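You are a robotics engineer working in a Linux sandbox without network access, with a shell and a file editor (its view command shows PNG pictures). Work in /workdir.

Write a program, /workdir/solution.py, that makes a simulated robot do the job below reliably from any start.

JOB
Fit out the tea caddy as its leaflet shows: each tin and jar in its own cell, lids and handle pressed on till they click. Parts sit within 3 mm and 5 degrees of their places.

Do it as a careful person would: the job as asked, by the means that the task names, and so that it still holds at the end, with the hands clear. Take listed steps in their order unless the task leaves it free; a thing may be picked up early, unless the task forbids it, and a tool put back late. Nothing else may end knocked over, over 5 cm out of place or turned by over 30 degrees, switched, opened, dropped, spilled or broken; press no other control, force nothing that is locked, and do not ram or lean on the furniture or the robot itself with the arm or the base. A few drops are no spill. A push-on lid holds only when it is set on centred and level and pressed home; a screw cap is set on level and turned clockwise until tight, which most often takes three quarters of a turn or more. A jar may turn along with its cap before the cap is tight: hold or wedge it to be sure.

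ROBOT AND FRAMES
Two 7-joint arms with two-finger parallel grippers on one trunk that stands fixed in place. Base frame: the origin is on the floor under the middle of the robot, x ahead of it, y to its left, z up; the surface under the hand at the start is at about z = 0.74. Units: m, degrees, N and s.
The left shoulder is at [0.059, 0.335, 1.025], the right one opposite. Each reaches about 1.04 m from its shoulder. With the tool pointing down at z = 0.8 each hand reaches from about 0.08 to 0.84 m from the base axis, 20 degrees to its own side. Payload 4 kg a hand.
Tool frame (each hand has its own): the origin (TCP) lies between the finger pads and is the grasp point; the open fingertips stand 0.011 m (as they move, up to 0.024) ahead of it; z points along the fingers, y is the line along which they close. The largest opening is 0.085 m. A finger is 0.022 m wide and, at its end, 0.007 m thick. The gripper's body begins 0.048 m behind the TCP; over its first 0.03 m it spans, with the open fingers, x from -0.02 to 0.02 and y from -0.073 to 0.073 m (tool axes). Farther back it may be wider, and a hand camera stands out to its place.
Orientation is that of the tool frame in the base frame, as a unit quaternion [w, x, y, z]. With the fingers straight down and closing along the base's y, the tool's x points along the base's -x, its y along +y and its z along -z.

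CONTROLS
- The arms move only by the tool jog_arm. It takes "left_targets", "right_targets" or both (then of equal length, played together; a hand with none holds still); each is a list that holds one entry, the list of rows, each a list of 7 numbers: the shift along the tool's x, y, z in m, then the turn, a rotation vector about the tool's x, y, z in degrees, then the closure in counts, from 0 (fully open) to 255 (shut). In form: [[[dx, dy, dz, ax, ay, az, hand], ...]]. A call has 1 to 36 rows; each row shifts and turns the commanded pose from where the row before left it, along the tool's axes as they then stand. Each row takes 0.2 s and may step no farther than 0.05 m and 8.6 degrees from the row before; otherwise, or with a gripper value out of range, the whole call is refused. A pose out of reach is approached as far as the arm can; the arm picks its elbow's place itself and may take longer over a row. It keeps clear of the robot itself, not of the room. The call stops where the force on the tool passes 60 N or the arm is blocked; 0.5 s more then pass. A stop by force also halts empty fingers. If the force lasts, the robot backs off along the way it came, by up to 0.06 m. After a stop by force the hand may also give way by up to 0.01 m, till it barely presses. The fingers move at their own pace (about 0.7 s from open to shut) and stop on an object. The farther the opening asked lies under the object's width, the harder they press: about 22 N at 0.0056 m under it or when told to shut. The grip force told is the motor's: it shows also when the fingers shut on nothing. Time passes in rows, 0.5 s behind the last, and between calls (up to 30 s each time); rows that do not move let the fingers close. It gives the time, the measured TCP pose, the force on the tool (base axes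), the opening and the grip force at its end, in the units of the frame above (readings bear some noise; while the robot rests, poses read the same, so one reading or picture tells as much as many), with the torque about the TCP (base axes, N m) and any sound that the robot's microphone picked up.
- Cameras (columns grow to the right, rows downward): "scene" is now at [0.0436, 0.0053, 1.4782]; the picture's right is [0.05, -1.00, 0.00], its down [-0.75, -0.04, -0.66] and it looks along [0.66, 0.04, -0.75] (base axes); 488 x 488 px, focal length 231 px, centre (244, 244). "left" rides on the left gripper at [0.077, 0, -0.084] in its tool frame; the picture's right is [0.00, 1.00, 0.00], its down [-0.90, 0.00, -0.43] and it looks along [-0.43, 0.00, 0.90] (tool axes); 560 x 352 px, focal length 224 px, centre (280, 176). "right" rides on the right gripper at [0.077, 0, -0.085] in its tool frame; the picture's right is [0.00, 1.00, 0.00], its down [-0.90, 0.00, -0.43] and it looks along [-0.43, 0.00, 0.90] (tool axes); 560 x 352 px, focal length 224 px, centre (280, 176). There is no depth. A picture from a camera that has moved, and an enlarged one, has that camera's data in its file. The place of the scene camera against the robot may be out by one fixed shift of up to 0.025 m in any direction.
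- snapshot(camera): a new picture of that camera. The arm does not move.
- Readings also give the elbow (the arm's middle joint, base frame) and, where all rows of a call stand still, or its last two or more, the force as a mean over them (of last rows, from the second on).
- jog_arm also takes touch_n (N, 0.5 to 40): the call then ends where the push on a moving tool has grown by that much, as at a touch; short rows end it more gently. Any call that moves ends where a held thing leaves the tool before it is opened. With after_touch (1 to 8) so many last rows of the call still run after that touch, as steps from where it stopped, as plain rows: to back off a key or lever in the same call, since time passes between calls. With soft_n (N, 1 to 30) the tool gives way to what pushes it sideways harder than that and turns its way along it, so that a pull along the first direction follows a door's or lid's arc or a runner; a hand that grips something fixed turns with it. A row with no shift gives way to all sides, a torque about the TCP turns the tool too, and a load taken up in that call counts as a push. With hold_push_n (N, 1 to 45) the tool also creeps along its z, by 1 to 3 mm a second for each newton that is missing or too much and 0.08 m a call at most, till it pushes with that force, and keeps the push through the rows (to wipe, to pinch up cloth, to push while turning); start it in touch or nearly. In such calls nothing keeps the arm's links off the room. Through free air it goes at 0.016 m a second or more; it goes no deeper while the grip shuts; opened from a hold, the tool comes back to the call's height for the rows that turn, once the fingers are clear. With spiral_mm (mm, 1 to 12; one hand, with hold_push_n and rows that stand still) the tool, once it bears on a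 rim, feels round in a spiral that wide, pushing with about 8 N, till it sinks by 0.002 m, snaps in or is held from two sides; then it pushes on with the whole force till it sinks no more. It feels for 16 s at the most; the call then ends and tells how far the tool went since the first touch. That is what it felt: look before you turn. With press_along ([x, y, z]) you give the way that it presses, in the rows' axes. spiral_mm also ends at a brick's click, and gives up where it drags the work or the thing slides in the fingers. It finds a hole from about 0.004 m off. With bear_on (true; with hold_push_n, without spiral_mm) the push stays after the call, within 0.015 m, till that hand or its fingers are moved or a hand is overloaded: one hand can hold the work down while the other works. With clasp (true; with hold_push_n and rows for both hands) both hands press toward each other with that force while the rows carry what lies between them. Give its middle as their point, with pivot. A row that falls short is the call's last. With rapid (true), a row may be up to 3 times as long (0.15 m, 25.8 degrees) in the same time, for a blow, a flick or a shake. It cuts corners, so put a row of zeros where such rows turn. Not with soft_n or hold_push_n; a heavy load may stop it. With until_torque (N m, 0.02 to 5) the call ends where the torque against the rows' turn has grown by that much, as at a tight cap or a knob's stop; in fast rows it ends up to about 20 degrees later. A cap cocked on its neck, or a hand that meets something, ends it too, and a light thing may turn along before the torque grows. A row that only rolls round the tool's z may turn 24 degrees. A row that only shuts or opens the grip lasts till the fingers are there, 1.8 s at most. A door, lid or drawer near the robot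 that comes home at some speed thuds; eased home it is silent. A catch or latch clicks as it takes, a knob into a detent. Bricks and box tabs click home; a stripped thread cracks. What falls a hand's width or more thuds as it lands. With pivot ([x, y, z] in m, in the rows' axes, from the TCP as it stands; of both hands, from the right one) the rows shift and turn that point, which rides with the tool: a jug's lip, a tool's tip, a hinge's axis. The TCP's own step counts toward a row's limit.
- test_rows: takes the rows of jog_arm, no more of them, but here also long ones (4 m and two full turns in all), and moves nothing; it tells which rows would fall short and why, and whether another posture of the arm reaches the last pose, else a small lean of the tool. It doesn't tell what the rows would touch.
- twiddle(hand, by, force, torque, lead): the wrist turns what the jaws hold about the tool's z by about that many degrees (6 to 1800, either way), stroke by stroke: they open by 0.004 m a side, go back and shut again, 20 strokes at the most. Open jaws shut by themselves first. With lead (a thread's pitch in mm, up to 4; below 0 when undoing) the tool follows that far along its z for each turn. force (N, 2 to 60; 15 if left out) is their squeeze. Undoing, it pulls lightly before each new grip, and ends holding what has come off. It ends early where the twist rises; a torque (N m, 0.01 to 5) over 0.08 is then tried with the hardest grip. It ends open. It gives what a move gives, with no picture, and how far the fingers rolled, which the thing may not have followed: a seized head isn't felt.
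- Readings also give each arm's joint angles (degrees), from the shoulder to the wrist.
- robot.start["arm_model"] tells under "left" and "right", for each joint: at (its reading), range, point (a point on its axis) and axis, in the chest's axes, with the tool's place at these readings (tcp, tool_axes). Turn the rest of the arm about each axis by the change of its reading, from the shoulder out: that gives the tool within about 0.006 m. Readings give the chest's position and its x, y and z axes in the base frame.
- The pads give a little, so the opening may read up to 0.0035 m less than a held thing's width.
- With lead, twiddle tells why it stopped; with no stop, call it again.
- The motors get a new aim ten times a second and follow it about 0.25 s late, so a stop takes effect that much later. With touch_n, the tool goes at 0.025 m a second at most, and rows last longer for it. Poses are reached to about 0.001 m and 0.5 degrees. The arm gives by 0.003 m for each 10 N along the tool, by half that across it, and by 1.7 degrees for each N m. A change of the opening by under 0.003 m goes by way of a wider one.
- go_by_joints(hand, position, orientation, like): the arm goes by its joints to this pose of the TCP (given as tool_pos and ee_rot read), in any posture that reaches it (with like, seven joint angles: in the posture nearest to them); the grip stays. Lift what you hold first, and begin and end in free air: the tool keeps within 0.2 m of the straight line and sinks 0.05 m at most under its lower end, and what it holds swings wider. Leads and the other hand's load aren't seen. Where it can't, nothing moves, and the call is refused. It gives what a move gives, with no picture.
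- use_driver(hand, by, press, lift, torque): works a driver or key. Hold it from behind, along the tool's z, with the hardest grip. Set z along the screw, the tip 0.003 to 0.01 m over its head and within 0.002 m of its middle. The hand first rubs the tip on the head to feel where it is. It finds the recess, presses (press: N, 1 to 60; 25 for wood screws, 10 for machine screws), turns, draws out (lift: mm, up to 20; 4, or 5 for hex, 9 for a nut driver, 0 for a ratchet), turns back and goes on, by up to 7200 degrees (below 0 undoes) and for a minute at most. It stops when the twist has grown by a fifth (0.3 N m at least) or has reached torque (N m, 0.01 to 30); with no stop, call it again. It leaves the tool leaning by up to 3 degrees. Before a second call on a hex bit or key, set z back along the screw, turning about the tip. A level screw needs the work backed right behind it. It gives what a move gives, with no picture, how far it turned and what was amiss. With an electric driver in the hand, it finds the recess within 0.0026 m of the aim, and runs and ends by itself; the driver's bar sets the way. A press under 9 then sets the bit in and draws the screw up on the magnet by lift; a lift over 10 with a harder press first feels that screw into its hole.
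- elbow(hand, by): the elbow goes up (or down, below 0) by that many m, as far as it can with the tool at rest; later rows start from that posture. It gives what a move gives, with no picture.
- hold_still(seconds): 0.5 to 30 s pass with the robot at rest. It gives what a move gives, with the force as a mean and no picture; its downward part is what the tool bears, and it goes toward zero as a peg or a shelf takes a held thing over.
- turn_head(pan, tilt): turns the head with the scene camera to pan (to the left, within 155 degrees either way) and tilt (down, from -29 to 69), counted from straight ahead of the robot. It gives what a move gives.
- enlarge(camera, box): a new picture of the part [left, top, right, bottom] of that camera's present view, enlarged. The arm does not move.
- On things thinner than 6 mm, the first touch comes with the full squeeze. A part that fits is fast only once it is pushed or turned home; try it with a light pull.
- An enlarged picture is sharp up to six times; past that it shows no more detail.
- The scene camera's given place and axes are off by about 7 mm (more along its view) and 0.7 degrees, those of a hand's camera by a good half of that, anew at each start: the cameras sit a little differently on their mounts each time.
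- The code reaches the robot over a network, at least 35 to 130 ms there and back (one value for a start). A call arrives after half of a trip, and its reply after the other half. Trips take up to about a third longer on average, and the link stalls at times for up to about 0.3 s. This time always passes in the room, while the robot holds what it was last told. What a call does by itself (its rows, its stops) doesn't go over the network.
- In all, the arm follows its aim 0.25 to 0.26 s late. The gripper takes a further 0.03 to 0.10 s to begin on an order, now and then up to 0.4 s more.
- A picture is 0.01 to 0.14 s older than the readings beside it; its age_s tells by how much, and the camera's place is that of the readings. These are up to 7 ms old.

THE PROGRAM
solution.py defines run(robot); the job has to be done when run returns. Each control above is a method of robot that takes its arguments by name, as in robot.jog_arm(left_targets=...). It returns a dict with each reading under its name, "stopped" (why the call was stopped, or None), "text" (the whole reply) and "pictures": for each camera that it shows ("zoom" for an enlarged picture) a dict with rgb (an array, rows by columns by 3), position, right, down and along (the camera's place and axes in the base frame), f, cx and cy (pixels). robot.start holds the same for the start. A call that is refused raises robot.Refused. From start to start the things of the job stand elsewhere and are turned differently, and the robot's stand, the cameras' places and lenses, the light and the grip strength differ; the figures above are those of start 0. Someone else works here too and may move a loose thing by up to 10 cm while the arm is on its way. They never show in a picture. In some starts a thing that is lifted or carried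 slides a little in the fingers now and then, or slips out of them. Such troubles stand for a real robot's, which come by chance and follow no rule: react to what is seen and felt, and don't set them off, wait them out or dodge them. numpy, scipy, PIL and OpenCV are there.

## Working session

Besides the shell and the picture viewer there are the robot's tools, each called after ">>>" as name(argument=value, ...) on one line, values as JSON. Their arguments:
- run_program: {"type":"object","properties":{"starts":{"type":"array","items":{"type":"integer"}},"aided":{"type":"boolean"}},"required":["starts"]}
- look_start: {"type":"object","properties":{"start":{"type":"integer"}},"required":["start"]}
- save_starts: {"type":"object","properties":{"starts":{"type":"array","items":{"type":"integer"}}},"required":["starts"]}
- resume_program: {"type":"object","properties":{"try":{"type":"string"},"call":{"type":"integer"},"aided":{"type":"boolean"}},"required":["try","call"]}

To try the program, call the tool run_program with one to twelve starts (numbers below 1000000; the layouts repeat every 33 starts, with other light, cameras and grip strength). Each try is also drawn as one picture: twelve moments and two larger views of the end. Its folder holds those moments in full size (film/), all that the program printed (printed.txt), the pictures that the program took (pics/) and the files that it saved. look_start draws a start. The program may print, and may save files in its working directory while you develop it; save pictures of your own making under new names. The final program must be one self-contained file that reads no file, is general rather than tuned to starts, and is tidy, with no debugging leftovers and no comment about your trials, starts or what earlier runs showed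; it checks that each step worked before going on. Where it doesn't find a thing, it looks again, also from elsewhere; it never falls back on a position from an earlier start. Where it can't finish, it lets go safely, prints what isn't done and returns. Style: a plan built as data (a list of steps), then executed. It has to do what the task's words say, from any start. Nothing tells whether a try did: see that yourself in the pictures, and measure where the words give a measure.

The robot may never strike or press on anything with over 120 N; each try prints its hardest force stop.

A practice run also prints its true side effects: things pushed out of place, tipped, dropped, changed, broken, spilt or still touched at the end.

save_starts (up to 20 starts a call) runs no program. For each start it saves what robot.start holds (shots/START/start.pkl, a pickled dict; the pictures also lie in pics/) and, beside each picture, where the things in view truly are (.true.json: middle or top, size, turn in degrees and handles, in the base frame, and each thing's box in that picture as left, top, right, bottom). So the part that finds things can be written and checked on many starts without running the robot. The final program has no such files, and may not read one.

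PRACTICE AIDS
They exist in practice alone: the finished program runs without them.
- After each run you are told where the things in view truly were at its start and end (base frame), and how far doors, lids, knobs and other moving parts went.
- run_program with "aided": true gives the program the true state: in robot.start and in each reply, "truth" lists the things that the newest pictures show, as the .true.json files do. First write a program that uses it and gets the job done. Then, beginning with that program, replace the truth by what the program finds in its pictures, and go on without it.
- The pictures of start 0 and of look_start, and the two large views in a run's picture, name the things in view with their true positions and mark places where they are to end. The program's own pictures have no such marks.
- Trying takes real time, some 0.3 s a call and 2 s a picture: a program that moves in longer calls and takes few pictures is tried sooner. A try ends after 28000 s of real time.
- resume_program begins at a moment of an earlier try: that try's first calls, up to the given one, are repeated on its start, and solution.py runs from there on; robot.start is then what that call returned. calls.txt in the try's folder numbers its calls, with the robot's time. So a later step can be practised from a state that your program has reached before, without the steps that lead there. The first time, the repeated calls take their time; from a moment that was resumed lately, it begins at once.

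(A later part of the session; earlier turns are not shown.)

```bash
cd /workdir && cat src/60_grasps.py src/70_steps.py
```

```text
# ---------------------------------------------------------------- choosing grasps

PAD_POINT = 0.006       # how far behind the fingertips a thing is meant to be pinched
LEAST_GAP = 0.002       # between the hand and what it is not to touch


@dataclass
class Handling:
    """How a kind of part is gripped and set in."""
    width: float        # the opening that the gripper reads on it
    opening: float      # the opening for picking it up
    holds: list         # (cost, the part's frame in the tool frame), the cheapest first
    turns: range        # turns about its axis that leave it the same
    entry: float        # how high over its seat it meets the opening
    force: float        # the push that seats it
    clicks: bool = False


def holds(width, spots, pitches, rolls=(0,)):
    """Holds at the spots (cost, x, z), with the fingers leaning by each pitch and roll."""
    found = []
    for (cost, x, z), pitch, roll in itertools.product(spots, pitches, rolls):
        tool = pose((x, 0, z(pitch)), tool_axes(0, pitch, roll)) @ pose(UP * (PAD_POINT - finger_tip(width)))
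        found.append((cost + (pitch / 25) ** 2 + 0.3 * (pitch < 0) + (roll / 15) ** 2, inv(tool)))
    return sorted(found, key=lambda pair: pair[0])


def tips_at(height):
    """The height of the pinch, for each pitch, at which the fingers' lowest corner is at that height."""
    return lambda pitch: height + PAD_POINT * np.cos(np.radians(pitch)) + 0.011 * abs(np.sin(np.radians(pitch)))


ROUND, HALF_TURN, PITCHES = range(0, 360, 15), range(0, 360, 180), (0, 12, -12, 24, -24, 36, -36, 48)
HANDLING = {
    SHORT_DIVIDER: Handling(0.0045, 0.022, holds(0.0045, [(0, 0, tips_at(0.021))], PITCHES), HALF_TURN, 0.032, 7),
    LONG_DIVIDER: Handling(0.0045, 0.018, holds(0.0045, [(abs(x) * 20, x, tips_at(0.021)) for x in (0, -0.0295, 0.0295)],
                                                PITCHES + (56, 62)), HALF_TURN, 0.04, 7),
    TIN: Handling(0.0483, 0.063, holds(0.0483, [(0, 0, tips_at(0.051))], PITCHES), ROUND, 0.04, 5),
    JAR: Handling(0.0425, 0.057, holds(0.0425, [(0, 0, tips_at(0.0575))], PITCHES), ROUND, 0.04, 5),
    LID: Handling(0.0503, 0.065, holds(0.0503, [(0, 0, tips_at(0.003))], PITCHES), ROUND, 0.011, 14, True),
    HANDLE: Handling(0.0196, 0.04, holds(0.0196, [(0, 0, lambda pitch: HANDLE_BAR - 0.004)], (0, 12, -12), (0, 10, -10, 20, -20)),
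                     HALF_TURN, HANDLE_PIN, 25, True),
}


@dataclass
class Grasp:
    cost: float
    arm: Arm
    hold: np.ndarray    # the thing's frame in the tool frame
    tool: np.ndarray    # the tool's pose
    exit: tuple = ()    # the shifts by which a picked thing is drawn out


def cheapest(grasps):
    return min(filter(None, grasps), key=lambda grasp: grasp.cost, default=None)


def backed(tool, length):
    return tool @ pose(-UP * length)


def squared(kind, hold):
    """The hold as the flat pads force it to be when they close."""
    pinch = pose(UP * (finger_tip(HANDLING[kind].width) - PAD_POINT))
    if kind in (SHORT_DIVIDER, LONG_DIVIDER):
        change = swing(hold[:3, 1], np.sign(hold[1, 1]) * np.eye(3)[1])
    else:
        axis = hold[:3, 0 if kind is HANDLE else 2]
        change = swing(axis, axis * (1, 0, 1))
    hold = pinch @ pose(rotation=turn(*change)) @ inv(pinch) @ hold
    return shifted(hold, apply(hold, UP * HANDLE_BAR * (kind is HANDLE)) * (0, -1, 0))


class Planner:
    def __init__(self, world):
        self.world, self.arms = world, world.rig.arms

    def judge(self, options, thing):
        """The cheapest of the options, each a grasp with the (solids, poses) that have to be free for it."""
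        room, best = self.world.solids(thing), None
        for grasp, needs in sorted(options, key=lambda option: option[0].cost):
            if best and grasp.cost > best.cost:
                break
            gap = 0.012
            for solids, frame in ((solids, frame) for solids, frames in needs for frame in frames):
                gap = solids.moved(frame).gap(room, gap)
                if gap < LEAST_GAP or solids.moved(frame).gap(self.world.ground, LEAST_GAP) < LEAST_GAP:
                    break
            else:
                best = cheapest([best, replace(grasp, cost=grasp.cost + (0.012 - gap) ** 2 * 4e4)])
        return best

    def picking(self, arm, thing, frame, hold):
        """The best way for that arm to pick the thing up from the frame in that hold, or None."""
        handling, options = HANDLING[thing.kind], []
        pinch = pose(UP * (finger_tip(handling.width) - PAD_POINT))
        tight = thing.kind is LONG_DIVIDER
        for yaw, twist in itertools.product(handling.turns, (0, 9, -9, 12, -12) if tight else (0,)):
            level = frame @ upright((0, 0, 0), yaw) @ inv(hold) @ pinch
            tool = pose(level[:3, 3], turn(z=twist) @ level[:3, :3]) @ inv(pinch)
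            aside = [(UP * 0.024, UP * 0.024 + side * tool[:3, 1], UP * 0.05 + 1.5 * side * tool[:3, 1]) for side in (-0.04, 0.04)]
            for exit in [(UP * 0.03, UP * 0.06)] + aside * tight:
                way_in, way_out = [backed(tool, length) for length in (0, 0.02, 0.04)], [shifted(tool, shift) for shift in exit]
                if all(map(arm.reaches, (tool, way_in[-1], way_out[-1]))):
                    needs = [(gripper(handling.opening), way_in), (gripper(handling.width), way_out)]
                    options.append((Grasp(arm.strain(tool) + (twist / 8) ** 2 + len(exit) / 2, arm, hold, tool, exit), needs))
        return self.judge(options, thing)

    def placing(self, arm, thing, frame, hold, turns=None):
        """The best way for that arm to set the thing, in that hold, down at the frame, or None."""
        handling, options = HANDLING[thing.kind], []
        for yaw in turns or handling.turns:
            tool = frame @ upright((0, 0, 0), yaw) @ inv(hold)
            way = [shifted(tool, UP * height) for height in (0, 0.015, 0.03, handling.entry + 0.02)]
            if arm.reaches(way[0]) and arm.reaches(way[-1]):
                options.append((Grasp(arm.strain(tool), arm, hold, tool), [(gripper(handling.width + 0.007), way)]))
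        return self.judge(options, thing)

    def choose(self, thing, *uses, arms=None):
        """The cheapest arm and hold for all the uses, each (picking or placing, frame). Gives the first use's grasp."""
        best = None
        for (cost, hold), arm in itertools.product(HANDLING[thing.kind].holds, arms or self.arms):
            if best and cost + 1 > best.cost:
                break
            grasps = list(itertools.takewhile(bool, (use(arm, thing, frame, hold) for use, frame in uses)))
            if len(grasps) == len(uses):
                best = cheapest([best, replace(grasps[0], cost=cost + sum(grasp.cost for grasp in grasps))])
        return best

    def free_spots(self, thing, near):
        """Free and level places for the thing, on the table or across the rack, the nearest first."""
        room, yaws = self.world.solids(thing), [0] if thing.kind.bands else range(0, 180, 30)
        frames = [upright(point + UP * self.world.floor(point), yaw)
                  for point in grid((0.33, -0.42, 0), (0.74, 0.56, 0), 0.04) for yaw in yaws]
        if thing.kind is LONG_DIVIDER:
            frames += [self.world.rack @ upright((0, y, RACK_TOP), yaw) for y in (0.115, 0.135) for yaw in (0, -9, 9)]
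        for frame in sorted(frames, key=lambda frame: norm((frame[:3, 3] - near)[:2])):
            lift = UP * 0.025 * (frame[2, 3] > TABLE + RACK_TOP)
            if thing.kind.solids.moved(shifted(frame, lift)).gap(room, 0.02) >= 0.02:
                yield frame

    def relay(self, thing, pick, goal):
        """A spot where the thing, picked that way, can be set down and taken again for the goal, or None."""
        place, near, found = self.choose(thing, (self.placing, goal)), (2 * thing.middle + goal[:3, 3]) / 3, []
        for spot in self.free_spots(thing, near) if place else ():
            detour = 10 * norm((spot[:3, 3] - near)[:2])
            if found and (len(found) > 20 or detour + 2 > min(cost for cost, _ in found)):
                break
            down = self.placing(pick.arm, thing, spot, pick.hold)
            up = down and self.picking(place.arm, thing, spot, place.hold)
            if up:
                found.append((down.cost + up.cost + detour, spot))
        return min(found, key=lambda pair: pair[0], default=(0, None))[1]


# ---------------------------------------------------------------- the job

@dataclass
class Step:
    part: str
    place: np.ndarray   # the part's frame in the caddy's
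    onto: str = ""      # the tin that a lid goes on


TEAS, PANTRY = ("black tea", "green tea", "mint tea", "lemon tea"), ("coffee", "cocoa", "sugar", "honey")
COLUMNS, BACK_ROW, FRONT_ROW = (np.arange(4) - 1.5) * CELL_PITCH, CELL_PITCH / 2, -CELL_PITCH / 2
LID_SEAT, HANDLE_SEAT = 0.082, 0.023

PLAN = [
    *(Step("short divider", upright((x, 0, CADDY_FLOOR), 90)) for x in (-CELL_PITCH, 0, CELL_PITCH)),
    Step("long divider", upright((0, 0, CADDY_FLOOR))),
    *(Step(tea, upright((x, BACK_ROW, CADDY_FLOOR))) for tea, x in zip(TEAS, COLUMNS)),
    *(Step("lid", upright((x, BACK_ROW, LID_SEAT)), tea) for tea, x in zip(TEAS, COLUMNS)),
    *(Step(jar, upright((x, FRONT_ROW, CADDY_FLOOR))) for jar, x in zip(PANTRY, COLUMNS)),
    Step("handle", upright((0, 0, HANDLE_SEAT))),
]
ATTEMPTS = 5


class Fitter:
    """Carries out the steps."""

    def __init__(self, robot):
        self.rig = Rig(robot)
        self.world = World(self.rig)
        self.planner = Planner(self.world)

    def base(self, step):
        """The thing that the step's part goes into or onto."""
        return next((thing for thing in self.world.seated if thing.name == step.onto), self.world.caddy)

    def goal(self, step):
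        goal = self.world.caddy.frame @ step.place
        return shifted(goal, (self.base(step).middle - goal[:3, 3]) * (1, 1, 0)) if step.onto else goal

    def carry_out(self, step):
        """Tries the step till it is done. Tells whether it is."""
        for attempt in range(ATTEMPTS):
            try:
                if attempt:
                    self.recover()
                self.insert(self.fetch(step), step)
                return True
            except Trouble as trouble:
                print(f"{step.part}: {trouble}")
        return False

    def recover(self):
        """Takes the hands up and out of the way, and sees where everything is now."""
        for arm in self.rig.arms:
            arm.aim = arm.pose
            if arm.held and not self.holds(arm):
                self.world.lost.append(arm.held)
                arm.held = None
            if arm.aim[2, 3] < TABLE + 0.2:
                arm.move(shifted(arm.aim, UP * 0.06), 0.01)
        self.world.search()

    def holds(self, arm):
        return arm.read("grip_width") > 0.5 * HANDLING[arm.held.kind].width

    # ---- picking up

    def fetch(self, step):
        """Gets the step's part into a hand, in a hold that suits its place. Gives that arm."""
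        world, planner, goal = self.world, self.planner, self.goal(step)
        for arm in self.rig.arms:
            if arm.held and planner.placing(arm, arm.held, goal, arm.hold):
                return arm
        things = [thing for thing in world.loose if thing.name == step.part]
        if not things:
            raise Trouble(f"no {step.part} is in sight")
        for thing in sorted(things, key=lambda thing: norm(thing.middle - goal[:3, 3])):
            if planner.choose(thing, (planner.picking, thing.frame), (planner.placing, goal)):
                return self.pick(thing, goal)
        for thing in things:
            grasp = planner.choose(thing, (planner.picking, thing.frame))
            spot = planner.relay(thing, grasp, goal) if grasp else None
            if spot is not None:
                self.put_down(self.pick(thing, spot), spot)
                return self.pick(thing, goal)
        raise Trouble(f"no grip on the {step.part} suits its place")

    def plan_pick(self, thing, goal, arms=None):
        grasp = self.planner.choose(thing, (self.planner.picking, thing.frame), (self.planner.placing, goal), arms=arms)
        if not grasp:
            raise Trouble(f"no grip on the {thing.name} is free")
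        return grasp

    def pick(self, thing, goal):
        world, handling = self.world, HANDLING[thing.kind]
        grasp = self.plan_pick(thing, goal)
        arm = grasp.arm
        world.park(arm.other)
        arm.grip(handling.opening)
        world.travel(arm, arm.drawn_in(backed(grasp.tool, 0.11)))
        known = len(world.loose)
        world.check_around(thing.middle, [self.rig.look(arm, [thing.middle], 0.2)], 0.17)
        if len(world.loose) < known:
            raise Trouble(f"the {world.lost[-1].name} is not where it was")
        grasp = self.plan_pick(thing, goal, [arm])
        relative = inv(thing.frame) @ grasp.tool
        world.travel(arm, backed(grasp.tool, 0.04))
        if world.measure(thing, [self.rig.look(arm, thing.solids.wire)]) is False:
            world.lose(thing)
            raise Trouble(f"the {thing.name} is not where it was")
        tool = thing.frame @ relative
        arm.move(backed(tool, 0.03))
        if arm.feel(tool, 4):
            raise Trouble(f"the fingers met something on their way to the {thing.name}")
        arm.move(tool)
        arm.grip(0)
        if not -0.003 < arm.read("grip_width") - handling.width < (0.009 if thing.kind is LONG_DIVIDER else 0.003):
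            arm.grip(handling.opening)
            arm.move(backed(tool, 0.04), 0.01)
            raise Trouble(f"the fingers did not close on the {thing.name}")
        world.loose.remove(thing)
        arm.held, arm.hold = thing, squared(thing.kind, inv(arm.pose) @ thing.frame)
        for shift in grasp.exit:
            arm.move(shifted(tool, shift), 0.008)
            if not self.holds(arm):
                raise Trouble(f"the {thing.name} slipped out of the hand")
        return arm

    # ---- setting in

    def plan_place(self, arm, goal, turns=None):
        grasp = self.planner.placing(arm, arm.held, goal, arm.hold, turns)
        if not grasp:
            raise Trouble(f"the {arm.held.name} can't be set down in this hold")
        return grasp.tool

    def check_hold(self, arm):
        if self.world.measure_hold(arm, [self.rig.look(arm, arm.held.solids.wire)]) is False:
            raise Trouble(f"the {arm.held.name} is not seen in the hand")

    def put_down(self, arm, spot):
        """Stands the held thing on a free spot."""
        self.world.travel(arm, shifted(self.plan_place(arm, spot), UP * 0.03))
        self.check_hold(arm)
        tool = self.plan_place(arm, spot)
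        self.world.travel(arm, shifted(tool, UP * 0.008))
        arm.feel(shifted(tool, -UP * 0.008), 2, 0.0015)
        self.world.loose.append(arm.held)
        self.release(arm)

    def release(self, arm):
        thing = arm.held
        arm.held = None
        arm.grip(HANDLING[thing.kind].width + 0.007)
        arm.move(shifted(arm.aim, UP * 0.04), 0.008)

    def insert(self, arm, step):
        world, thing, handling = self.world, arm.held, HANDLING[arm.held.kind]
        tool = self.plan_place(arm, self.goal(step))
        turns = [bearing((inv(self.goal(step)) @ tool @ arm.hold)[:, 0])]
        for height in (0.08, 0.012):
            world.travel(arm, shifted(tool, UP * (handling.entry + height)))
            pictures = [self.rig.look(arm, world.caddy.solids.wire)]
            if not world.measure(world.caddy, pictures):
                raise Trouble("the caddy is not where it was")
            if step.onto and world.measure(self.base(step), pictures) is False:
                raise Trouble(f"the {step.onto} is not in its cell")
            self.check_hold(arm)
            tool = self.plan_place(arm, self.goal(step), turns)
        for _ in range(2):
            arm.move(shifted(tool, UP * (handling.entry + 0.004)), 0.01)
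        guided = min(handling.entry, CADDY_RIM - CADDY_FLOOR) - 0.005
        for _ in range(4):
            if not arm.feel(shifted(arm.aim, UP * (tool[2, 3] + guided - 0.002 - arm.aim[2, 3])), 2, 0.0015):
                break
            if arm.pose[2, 3] - tool[2, 3] > guided:
                arm.rummage(0.002)
            if arm.pose[2, 3] - tool[2, 3] < guided:
                break
        else:
            raise Trouble(f"the {thing.name} does not go in")
        arm.feel(shifted(arm.aim, UP * (tool[2, 3] - 0.012 - arm.aim[2, 3])), handling.force, 0.002)
        self.release(arm)
        world.seated.append(thing)
        self.inspect(arm, thing, step)

    def inspect(self, arm, thing, step):
        arm.move(shifted(arm.aim, UP * 0.04))
        pictures = [self.rig.look(arm, self.world.caddy.solids.wire)]
        self.world.measure(self.world.caddy, pictures)
        thing.frame = self.goal(step)
        self.world.measure(thing, pictures, UNSURE)


def run(robot):
    fitter = Fitter(robot)
    fitter.world.survey()
    for step in PLAN:
        if not fitter.carry_out(step):
            break
    fitter.world.park()
```

```bash
cd /workdir && cat dev/rec.py mk.sh sl.sh lib.py tr.py ft.py t14.py t10.py t12.py; ls runs | tail; cat dev/x1.py dev/x2.py
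```

```text
# ---- development wrapper
import pickle, time as _time, os as _os, traceback as _tb, builtins as _b
LOG=open('log.txt','w')
np.set_printoptions(precision=1,suppress=True,linewidth=200)
def log(*a): _b.print(*a,file=LOG,flush=True)
def print(*a): log('PRINT',*a)
class Recorder:
    def __init__(s,robot):
        s.robot=robot; s.start=robot.start; s.Refused=robot.Refused; s.n=0; s.f=open('calls.pkl','wb'); s.dump('start',{},robot.start); s.truth=None; s.t=0
    def dump(s,name,kw,r):
        if isinstance(r,dict):
            r=dict(r); r['pictures']={k:{a:b for a,b in v.items() if a!='rgb'} for k,v in (r.get('pictures') or {}).items()}
        pickle.dump((s.n,name,kw,r),s.f); s.f.flush()
    def __getattr__(s,name):
        def f(**kw):
            s.n+=1
            try: r=getattr(s.robot,name)(**kw)
            except s.Refused as e:
                s.dump(name,kw,str(e)); log(s.n,name,'REFUSED',e); raise
            s.truth=r.get('truth') or s.truth; s.t=r.get('time_s',s.t)
            s.dump(name,kw,r); describe(s.n,name,kw,r); return r
        return f
def describe(n,name,kw,r):
    side='left' if 'left_targets' in kw else 'right' if 'right_targets' in kw else kw.get('hand')
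    extra={k:str(v)[:150] for k,v in r.items() if not k.startswith(('left_','right_','chest','head','time_s','text','pictures','truth','left joints','right joints','stopped','stops')) and v and 'of its own' not in k}
    opt={k:v for k,v in kw.items() if k in('touch_n','hold_push_n','camera','soft_n')}
    if name=='test_rows':
        if any('short' in k for k in extra): log(n,name,extra)
    elif side: log(n,r.get('time_s'),name[:3],side[0],len(kw.get(side+'_targets',[[]])[0]),opt or '',r[side+'_tool_pos'],'F',r[side+'_force'],'w',r[side+'_grip_width'],(r['stopped'] or '')[28:70],extra or '')
    else: log(n,name,opt,extra or '')
REC=None
def vs_truth(t):
    tr=[x for x in (REC.truth or []) if isinstance(x,dict) and (t.name in x['name'])and 'centre' in x]
    if not tr or t.frame is None: return ''
    x=min(tr,key=lambda x:norm(x['centre']-t.middle))
    return f"err {(t.middle-x['centre'])*1000} yaw {0 if t.kind.bands else wrap(2*(bearing(t.frame[:,0])-x['yaw']))/2:.1f} lean {lean(t.frame):.1f}/{x['tilt']}"
_measure=World.measure
def measure(self,thing,pictures,*a,**k):
    f=thing.frame; m=thing.middle; thing.rating=None; r=_measure(self,thing,pictures,*a,**k)
    held=any(arm.held is thing for arm in self.rig.arms)
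    log('   M','held' if held else '',thing.name,r,thing.rating and [round(float(x),2) for x in thing.rating],'d',(thing.middle-m)*1000,turn_vector(thing.frame@inv(f)),vs_truth(thing)); return r
World.measure=measure
_detect=World.detect
def detect(self,*a):
    before=list(self.lost); _detect(self,*a); log('   D',[(t.name,round(float(t.rating),2),(t.middle*1000).round().tolist()) for t in before if t not in self.lost],'lost',[t.name for t in self.lost])
World.detect=detect
KINDS=dict(CADDY=CADDY,HANDLE=HANDLE,TRAY=TRAY,SHORT_DIVIDER=SHORT_DIVIDER,LONG_DIVIDER=LONG_DIVIDER,TIN=TIN,JAR=JAR,LID=LID)
def freeze(x):
    if isinstance(x,Thing): return ('T',x.name,next(k for k,v in KINDS.items() if v is x.kind),x.frame)
    if isinstance(x,Solids): return ('S',vars(x))
    return [freeze(y) for y in x] if isinstance(x,list) else x
def thaw(x):
    if isinstance(x,tuple) and x[0]=='T': return Thing(x[1],KINDS[x[2]],x[3])
    if isinstance(x,tuple) and x[0]=='S': return Solids(**x[1])
    return [thaw(y) for y in x] if isinstance(x,list) else x
def save_state(f):
    st=dict(world={k:freeze(v) for k,v in vars(f.world).items() if k!='rig'},cams=[(c.correction,c.white) for c in (f.rig.left.camera,f.rig.right.camera,f.rig.head)],arms=[(a.aim,a.closure) for a in f.rig.arms])
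    pickle.dump(st,open(f'state{REC.n}.pkl','wb'))
_carry=Fitter.carry_out
def carry(self,step):
    k=[s is step for s in PLAN].index(True); save_state(self); log(f'== STEP {k} {step.part} call {REC.n} t {REC.t} cpu {_time.process_time():.0f}'); return _carry(self,step)
Fitter.carry_out=carry
_ti=Trouble.__init__
def ti(self,*a): log('!! TROUBLE',*a); _ti(self,*a)
Trouble.__init__=ti
_run=run
def run(robot):
    global REC
    REC=Recorder(robot); t0=_time.time()
    try: _run(REC)
    except Exception as e: log(_tb.format_exc()); _b.print('EXC',str(e)[:80])
    log('== END',REC.n,REC.t,'cpu',round(_time.process_time()),'real',round(_time.time()-t0))
#!/bin/sh
cd /workdir; cat src/*.py dev/rec.py $@ > solution.py; python -c "import ast;ast.parse(open('solution.py').read())"; python -m pyflakes solution.py 2>/dev/null | head
#!/bin/sh
# sl.sh run from to : log lines between steps
awk -v a="== STEP $2 " -v b="== STEP $3 " 'index($0,a){p=1} index($0,b){p=0} p' runs/$1/log.txt | grep -v -E "^[0-9]+ (enlarge|snapshot)" | sed -e 's/: the force on the tool changed by as mu.*/TOUCH/' -e "s/{'touch_n': \([0-9]*\)}/t\1/" -e "s/{'hold_push_n': \([0-9]*\)}/push\1/" -e 's/, / /g' -e 's/  */ /g' | cut -c1-${4:-150}
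"""offline access to the source parts and to recorded runs"""
import glob,pickle,os,json,sys
_src=''.join(open(f).read() for f in sorted(glob.glob('/workdir/src/*.py')))
open('/tmp/_lib_src.py','w').write(_src)
exec(compile(_src,'/tmp/_lib_src.py','exec'))
from mont import mont
np.set_printoptions(precision=4,suppress=True,linewidth=170)
def rundir(r): return r if os.path.isdir(str(r)) else glob.glob(f'/workdir/runs/{int(r):03d}_*')[0]
def calls(r):
    d=rundir(r); f=open(d+'/calls.pkl','rb'); out=[]
    while True:
        try: out.append(pickle.load(f))
        except EOFError: return out
@lru_cache(None)
def picfiles(d):
    ns=[n for n,name,kw,r in calls(d)[1:] if isinstance(r,dict) and r['pictures']]
    fs=sorted((f for f in glob.glob(d+'/pics/*.png') if not os.path.basename(f).startswith('000_')),key=lambda f:int(os.path.basename(f).split('_')[0]))
    if len(fs)!=len(ns): print('picture count mismatch',len(fs),len(ns))
    return dict(zip(ns,fs))
def with_rgb(d,n,r):
    r=dict(r); r['pictures']={k:dict(v,rgb=cv2.imread(picfiles(d)[n] if n else f'{d}/pics/000_{k}.png')[:,:,::-1].copy()) for k,v in r['pictures'].items()}; return r
class Done(BaseException): pass
class Replay:
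    class Refused(Exception): pass
    def __init__(s,r,stop=None):
        s.d=rundir(r); s.c=calls(r); s.n=0; s.stop=stop; s.start=with_rgb(s.d,0,s.c[0][3])
    def __getattr__(s,name):
        def f(**kw):
            s.n+=1
            if s.n>=len(s.c) or (s.stop and s.n>s.stop): raise Done('end')
            n,nm,k,r=s.c[s.n]
            if nm!=name and {nm,name}!={'snapshot','enlarge'}: raise Done(f'diverged at {n}: {nm} vs {name}')
            if isinstance(r,str): raise s.Refused(r)
            return with_rgb(s.d,n,r)
        return f
def pictures(r):
    """rig and {call: Picture}"""
    rp=Replay(r); rig=Rig(rp); P={}
    for n,name,kw,rep in rp.c[1:]:
        if isinstance(rep,str): continue
        rig.readings.update(rep)
        if name in('snapshot','enlarge'):
            cam={'left':rig.left.camera,'right':rig.right.camera,'scene':rig.head}[kw['camera']]
            P[n]=Picture(*with_rgb(rp.d,n,rep)['pictures'].values(),cam,join(a.solids for a in rig.arms)); P[n].tool={a.side:a.pose for a in rig.arms}; P[n].n=n
    return rig,P
def draw(p,things=(),scale=1,others=Solids(),gamma=1,arms=False,label=None,dots=True):
    im=np.uint8((p.rgb[:,:,::-1]/255)**gamma*255); im=cv2.resize(im,None,fx=scale,fy=scale,interpolation=cv2.INTER_CUBIC)
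    def dot(u,c):
        u=np.rint((u+.5)*scale-.5).astype(int)
        if 0<=u[0]<im.shape[1] and 0<=u[1]<im.shape[0]: im[u[1]:u[1]+1+(scale>1.5),u[0]:u[0]+1+(scale>1.5)]=c
    for t in things:
        pts,_=t.kind.edges(apply(inv(t.frame),p.eye)); W=apply(t.frame,pts); W=W[p.shows(W,others+join([Solids()]+[o.solids for o in things if o is not t]),t.solids)]
        for u in p.project(W): dot(u,(0,255,0))
        if label and len(W): cv2.putText(im,t.name[:7],tuple(int(x) for x in p.project(t.middle)*scale),0,.4,(255,0,255))
    if arms:
        W=p.arms.wire; W=W[apply(inv(p.frame),W)[:,2]>.01]
        for u in p.project(W): dot(u,(255,255,0))
    cv2.putText(im,str(getattr(p,'n','')),(3,16),0,.55,(255,255,0),1)
    return im

def rectify(p,o,ex,ey,w,h,res,gamma=.7):
    xs=(np.arange(int(w/res))+.5)*res-w/2; ys=(np.arange(int(h/res))+.5)*res-h/2
    X=np.array(o)+xs[None,:,None]*np.array(ex)-ys[:,None,None]*np.array(ey)
    u=p.project(X).astype(np.float32)
    return np.uint8((cv2.remap(p.rgb,u[...,0],u[...,1],cv2.INTER_CUBIC)[:,:,::-1].clip(0,255)/255)**gamma*255).copy()

def truth(s):
    out={}
    for cam in ('scene','left','right'):
        t=json.load(open(f'/workdir/shots/{s%33}/pics/000_{cam}.true.json')); t=t if isinstance(t,list) else t['things']
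        for x in t:
            if not any(v['centre']==x['centre'] for v in out.values()): out[x['name']+'+'*sum(k.startswith(x['name']) for k in out)]=x
    return out
def survey13(s):
    rig,P=pictures(f'runs/013_start{s}'); f,a,b=pickle.load(open('/tmp/cal13.pkl','rb'))[s]
    rig.left.camera.correction=a; rig.head.correction=b
    return rig,P,Thing('caddy',CADDY,f),[P[n] for n in range(5,11)]
# changes of the true state over a run
from lib import *
c=calls('runs/'+sys.argv[1]); pat=sys.argv[2]; lo,hi=map(int,sys.argv[3:5]); last=None
for n,name,kw,r in c[lo:hi]:
    if isinstance(r,dict) and r.get('pictures') and r.get('truth'):
        cur=sorted((tuple(x['centre']),x['yaw'],x['tilt']) for x in r['truth'] if pat in x['name'])
        if cur!=last: print(n,cur)
        last=cur
from lib import *
c=calls('runs/'+sys.argv[1]); side=sys.argv[2]; np.set_printoptions(precision=2)
for n in eval(sys.argv[3]):
    _,name,kw,r=c[n]
    if side+'_force' not in r or name!='jog_arm': continue
    R=Rotation.from_quat(np.roll(r[side+'_ee_rot'],-1)).as_matrix(); h,t=heading_and_swing(pose(rotation=R))
    print(n,{k:v for k,v in kw.items() if k in('touch_n','hold_push_n')},(np.array(r[side+'_tool_pos'])*1000).round(1),round(h,1),t[:2],'F',r[side+'_force'],'T',r[side+'_wrist_torque'],[ (k,str(v)[:60]) for k,v in r.items() if 'mean' in k or 'push' in k])
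from lib import *
def load(run):
    rig,P=pictures('runs/'+run); f=sorted(glob.glob(f'runs/{run}/state*.pkl'),key=lambda f:int(f.split('state')[1][:-4]))[0]; st=pickle.load(open(f,'rb'))
    for c,(a,b) in zip((rig.left.camera,rig.right.camera,rig.head),st['cams']): c.correction,c.white=a,b
    return rig,P,st
if __name__=='__main__':
  for run,lo,hi in (('015_start2',100,171),('015_start0',110,205),('015_start1',140,200),('015_start3',150,215)):
    rig,P,st=load(run); f0=st['world']['trays'][1][3]
    for n,p in P.items():
        if lo<n<hi:
            t=Thing('t',TRAY,f0)
            if sum(len(x[1]) for x in sights_of(t,[p],Solids()))<20: continue
            nudge(t,[p],slides(.06,.004,range(-30,31,2)),.004); fit([t],[p],STANDING,COARSE)
            if support(t,[p])>.5: print(run,n,((t.frame-f0)[:2,3]*1000).round(1),round(bearing(t.frame[:,0])-bearing(f0[:,0]),1),round(support(t,[p]),2))
from lib import *
import time
rig,_=pictures('runs/013_start7')
def kind_of(k): return JAR if 'jar' in k else LID if 'lid' in k else TIN
def true_world(s):
    T=truth(s); w=World(rig); v=T['long divider']['centre']; c=T['tea caddy']
    w.caddy=Thing('caddy',CADDY,upright([*c['centre'][:2],.74],c['yaw']))
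    h=Thing('handle',HANDLE,upright([v[0]+.041,v[1],.745],90)); w.trays=[Thing('t',TRAY,upright([v[0]-.061,v[1]+d,.74])) for d in (0,-.63)]
    leaf=Thing('l',LEAFLET,upright([v[0]+.214,v[1]-.316,.74])); far,left=v[0]+.274,v[1]+.246
    fence = Solids.box((far, -1, TABLE), (far + 0.1, 1, 1.6)) + Solids.box((0, left, TABLE), (far, left + 0.1, 1.6))
    w.fixtures=join([leaf.solids,RACK.moved(h.frame),fence.only([0,1])]+[t.solids for t in w.trays])
    w.rack=h.frame; w.loose=[h]+[Thing(n,k,h.frame@p) for n,k,p in RACK_PLACES]
    for k,x in T.items():
        if 'jar' in k or 'tin' in k: w.loose.append(Thing('lid' if 'lid' in k else k[:-4],kind_of(k),upright([*x['centre'][:2],x['foot_top_z'][0]])))
    return w
X=[-.0885,-.0295,.0295,.0885]
PL=[('short divider',upright((x,0,.01),90)) for x in (-.059,0,.059)]+[('long divider',upright((0,0,.01)))]+[(n,upright((x,.0295,.01))) for n,x in zip(('black tea','green tea','mint tea','lemon tea'),X)]+[('lid',upright((x,.0295,.082))) for x in X]+[(n,upright((x,-.0295,.01))) for n,x in zip(('coffee','cocoa','sugar','honey'),X)]+[('handle',upright((0,0,.023)))]
def desc(g):
    t=inv(g.hold); return f"{g.arm.side[0].upper()}{np.degrees(np.arcsin(t[0,2])):.0f}"
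if __name__=='__main__':
  for s in map(int,sys.argv[1:]):
    w=true_world(s); pl=Planner(w); out=[]; t0=time.time()
    for n,p in PL[:int(os.environ.get('N',99))]:
        goal=w.caddy.frame@p; c=[t for t in w.loose if t.name==n]
        if not c: w.seated.append(Thing(n,LID,goal)); continue
        for t in c:
            g=pl.choose(t,(pl.picking,t.frame),(pl.placing,goal))
            if g: out.append(desc(g)+(f'/{g.cost:.0f}' if g.cost>6 else '')); break
        else:
            t=c[0]; g=pl.choose(t,(pl.picking,t.frame)); q=pl.choose(t,(pl.placing,goal)); sp=g and pl.relay(t,g,goal)
            out.append(f"[{n[:3]} {g and desc(g)}>{q and desc(q)}{sp[:2,3].round(2) if sp is not None else ' NOSPOT'}{round(bearing(sp[:,0])) if sp is not None else ''}]")
        if n=='long divider' and g: out.append(f'(tw{bearing(g.tool[:,1]):.0f} x{inv(g.hold)[0,3]:.2f} e{len(g.exit)})')
        w.loose.remove(t); t.frame=goal; w.seated.append(t)
    print(s,' '.join(out),round(time.time()-t0),flush=True)
from t10 import *
w=true_world(3); pl=Planner(w)
for n,p in PL[:3]:
    t=[t for t in w.loose if t.name==n][0]; w.loose.remove(t); t.frame=w.caddy.frame@p; w.seated.append(t)
t=[t for t in w.loose if t.name=='long divider'][0]; L=rig.left
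h=[t for t in w.loose if t.name=='handle'][0].solids
h=Solids(h.frames,h.halves,h.rounds,np.vstack([h.wire]+[apply(f,np.vstack([circle(8)*hh[0]+UP*z for z in spread(-hh[2],hh[2],.002)])) for f,hh in zip(h.frames,h.halves)]))
pinch=pose(UP*(finger_tip(.0045)-PAD_POINT))
for roll in (0,4,6):
  print('roll',roll)
  for x in (.03,0,-.015,-.03,-.045,-.06,-.075):
    row=[]
    for pitch in (36,42,48,52,56,60,64,68):
        hold=holds(.0045,[(0,x,tips_at(.021))],(pitch,))[0][1]
        level=max((t.frame@upright((0,0,0),y)@inv(hold) for y in(0,180)),key=lambda T:T[1,2])@pinch
        tool=pose(level[:3,3],turn(y=-roll)@level[:3,:3])@inv(pinch)
        g=[min(gripper(o).moved(f).gap(h,.02) for f in fs) for o,fs in ((.014,[backed(tool,l) for l in(0,.01,.02,.03)]),(.014,[shifted(tool,UP*z) for z in (0,.01,.02)]),(.0045,[shifted(tool,UP*z) for z in (.01,.02)]))]
        row.append('p%d:%3.0f/%3.0f/%3.0f'%(pitch,*np.multiply(g,1000)))
    print('%6.3f'%x,' '.join(row))
013_start3
013_start30
013_start4
013_start7
013_start9
014_start0
015_start0
015_start1
015_start2
015_start3

def view(arm,X,heading,pitch,dist):
    R=tool_axes(heading,pitch); return pose(np.array(X)-R@(np.array([0.077,0,-0.084])+dist*np.array([-.35,0,.937])),R)
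def run(robot):
    rig=Rig(robot); L,R=rig.arms
    def go(a,T):
        log('model',a.joints(T).round(0),a.reaches(T)); a.cross(T); log('real ',a.read('joint angles'))
    PL,PR=pose([.36,.48,1.07],tool_axes(90)),pose([.35,-.5,1.05],tool_axes(-90))
    go(R,PR); go(L,PL)
    for y in (-.33,0.05,.42): rig.look(None,[[.4,y-.2,.74],[.4,y+.2,.74],[.95,y,.9]])
    C=Thing('caddy',CADDY,upright([.468,.1123,.74],-170.23))
    def calib(a):
        b=bearing(C.middle-a.shoulder)
        for h,p,d in ((-100,0,.25),(-30,20,.3),(40,0,.22),(110,0,.3)):
            go(a,view(a,C.middle,b+h,p,d)); rig.look(a,C.solids.wire)
    calib(L)
    for h,p in ((-90,0),(0,35),(60,10)):
        go(L,view(L,[.66,.41,.8],h,p,.3)); rig.look(L,[[.5,.25,.74],[.77,.57,.9],[.5,.57,.74],[.77,.25,.9]])
    go(L,pose([.62,.15,1.05],tool_axes(0,45))); rig.look(L,[[.77,-.15,.74],[.77,.32,.74],[.95,-.15,1.],[.95,.32,1.]])
    go(L,pose([.62,.35,1.05],tool_axes(-30,45))); rig.look(L,[[.77,-.15,.74],[.77,.32,.74],[.95,-.15,1.],[.95,.32,1.]])
    go(L,PL); calib(R)
    for X in ([.425,-.081,.79],[.546,-.156,.785],[.446,-.188,.75]):
        for h,p in ((-40,-25),(60,20),(130,-15)):
            go(R,view(R,X,h,p,.24)); rig.look(R,[X],.05)
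    for h,p in ((0,25),(90,0)):
        go(R,view(R,[.64,-.22,.75],h,p,.35)); rig.look(R,[[.5,-.38,.74],[.78,-.06,.74],[.5,-.06,.74],[.78,-.38,.74]])
    go(R,PR)
    G=pose([0.74,0.41,0.8805],tool_axes(-90)); L.grip(.045)
    go(L,shifted(G,UP*.08)); L.move(shifted(G,UP*.04)); rig.look(L,[[.74,.41,.88]],.2); L.feel(shifted(G,UP*.008),5); L.grip(0)
    O=inv(L.pose)@upright([.74,.41,.8805],-90); O[1,3]=0
    L.move(shifted(L.aim,UP*.05),.005); rig.look(L,[[.74,.41,.88]],.2)
    T=C.frame@upright([0,0,.2],180)@inv(O)
    go(L,shifted(T,UP*.04)); L.move(T,.02); rig.look(L,[[.74,.41,.88]],2)
    rig.look(None,C.solids.wire,.08)
    X=apply(C.frame,[-.131,0,.07])
    go(R,view(R,X,70,70,.3)); rig.look(R,[X],.04); rig.look(R,[X],.3)

def run(robot):
    rig=Rig(robot); L,R=rig.arms
    def park(a): a.cross(pose([.36,.48*a.sign,1.07],tool_axes(a.sign*60)))
    park(R); park(L)
    S=[rig.look(None,grid([x-.17,y-.2,.74],[x+.17,y+.2,.74],.1).tolist()+[[x+.17,y,.85+.17*(x>.6)]],.02) for x in (.44,.78) for y in (-.36,.04,.44)]
    c=Thing('c',CADDY,best_matches(CADDY,S,[.3,-.3],[.8,.5],TABLE,np.arange(0,180,4),.008,1)[0]); log(c.frame[:3,3],bearing(c.frame[:,0]))
    for tw,p,d,aside in ((-110,-10,.31,.05),(-40,15,.36,-.1),(35,0,.24,.08),(115,-10,.33,-.06)):
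        X=c.middle+turn(z=bearing(c.middle-L.shoulder)+tw)@[0,aside,0]
        T=L.viewpoint(X,tw,p,d)
        if T is None: log('no view'); continue
        L.cross(T); rig.look(L,c.solids.wire,.04)
    park(L)
    for X,tw,p,d in (((.48,-.3),-110,0,.33),((.78,-.33),-30,30,.36),((.72,-.06),35,25,.32),((.55,-.15),115,0,.27)):
        T=R.viewpoint(np.array([*X,.78]),tw,p,d)
        if T is None: log('no view'); continue
        R.cross(T); rig.look(R,[[*X,.78]],1)
    park(R)
    rig.look(None,[[.78,-.12,.74],[.78,.3,.74],[.86,.1,.9]],0.03)
```

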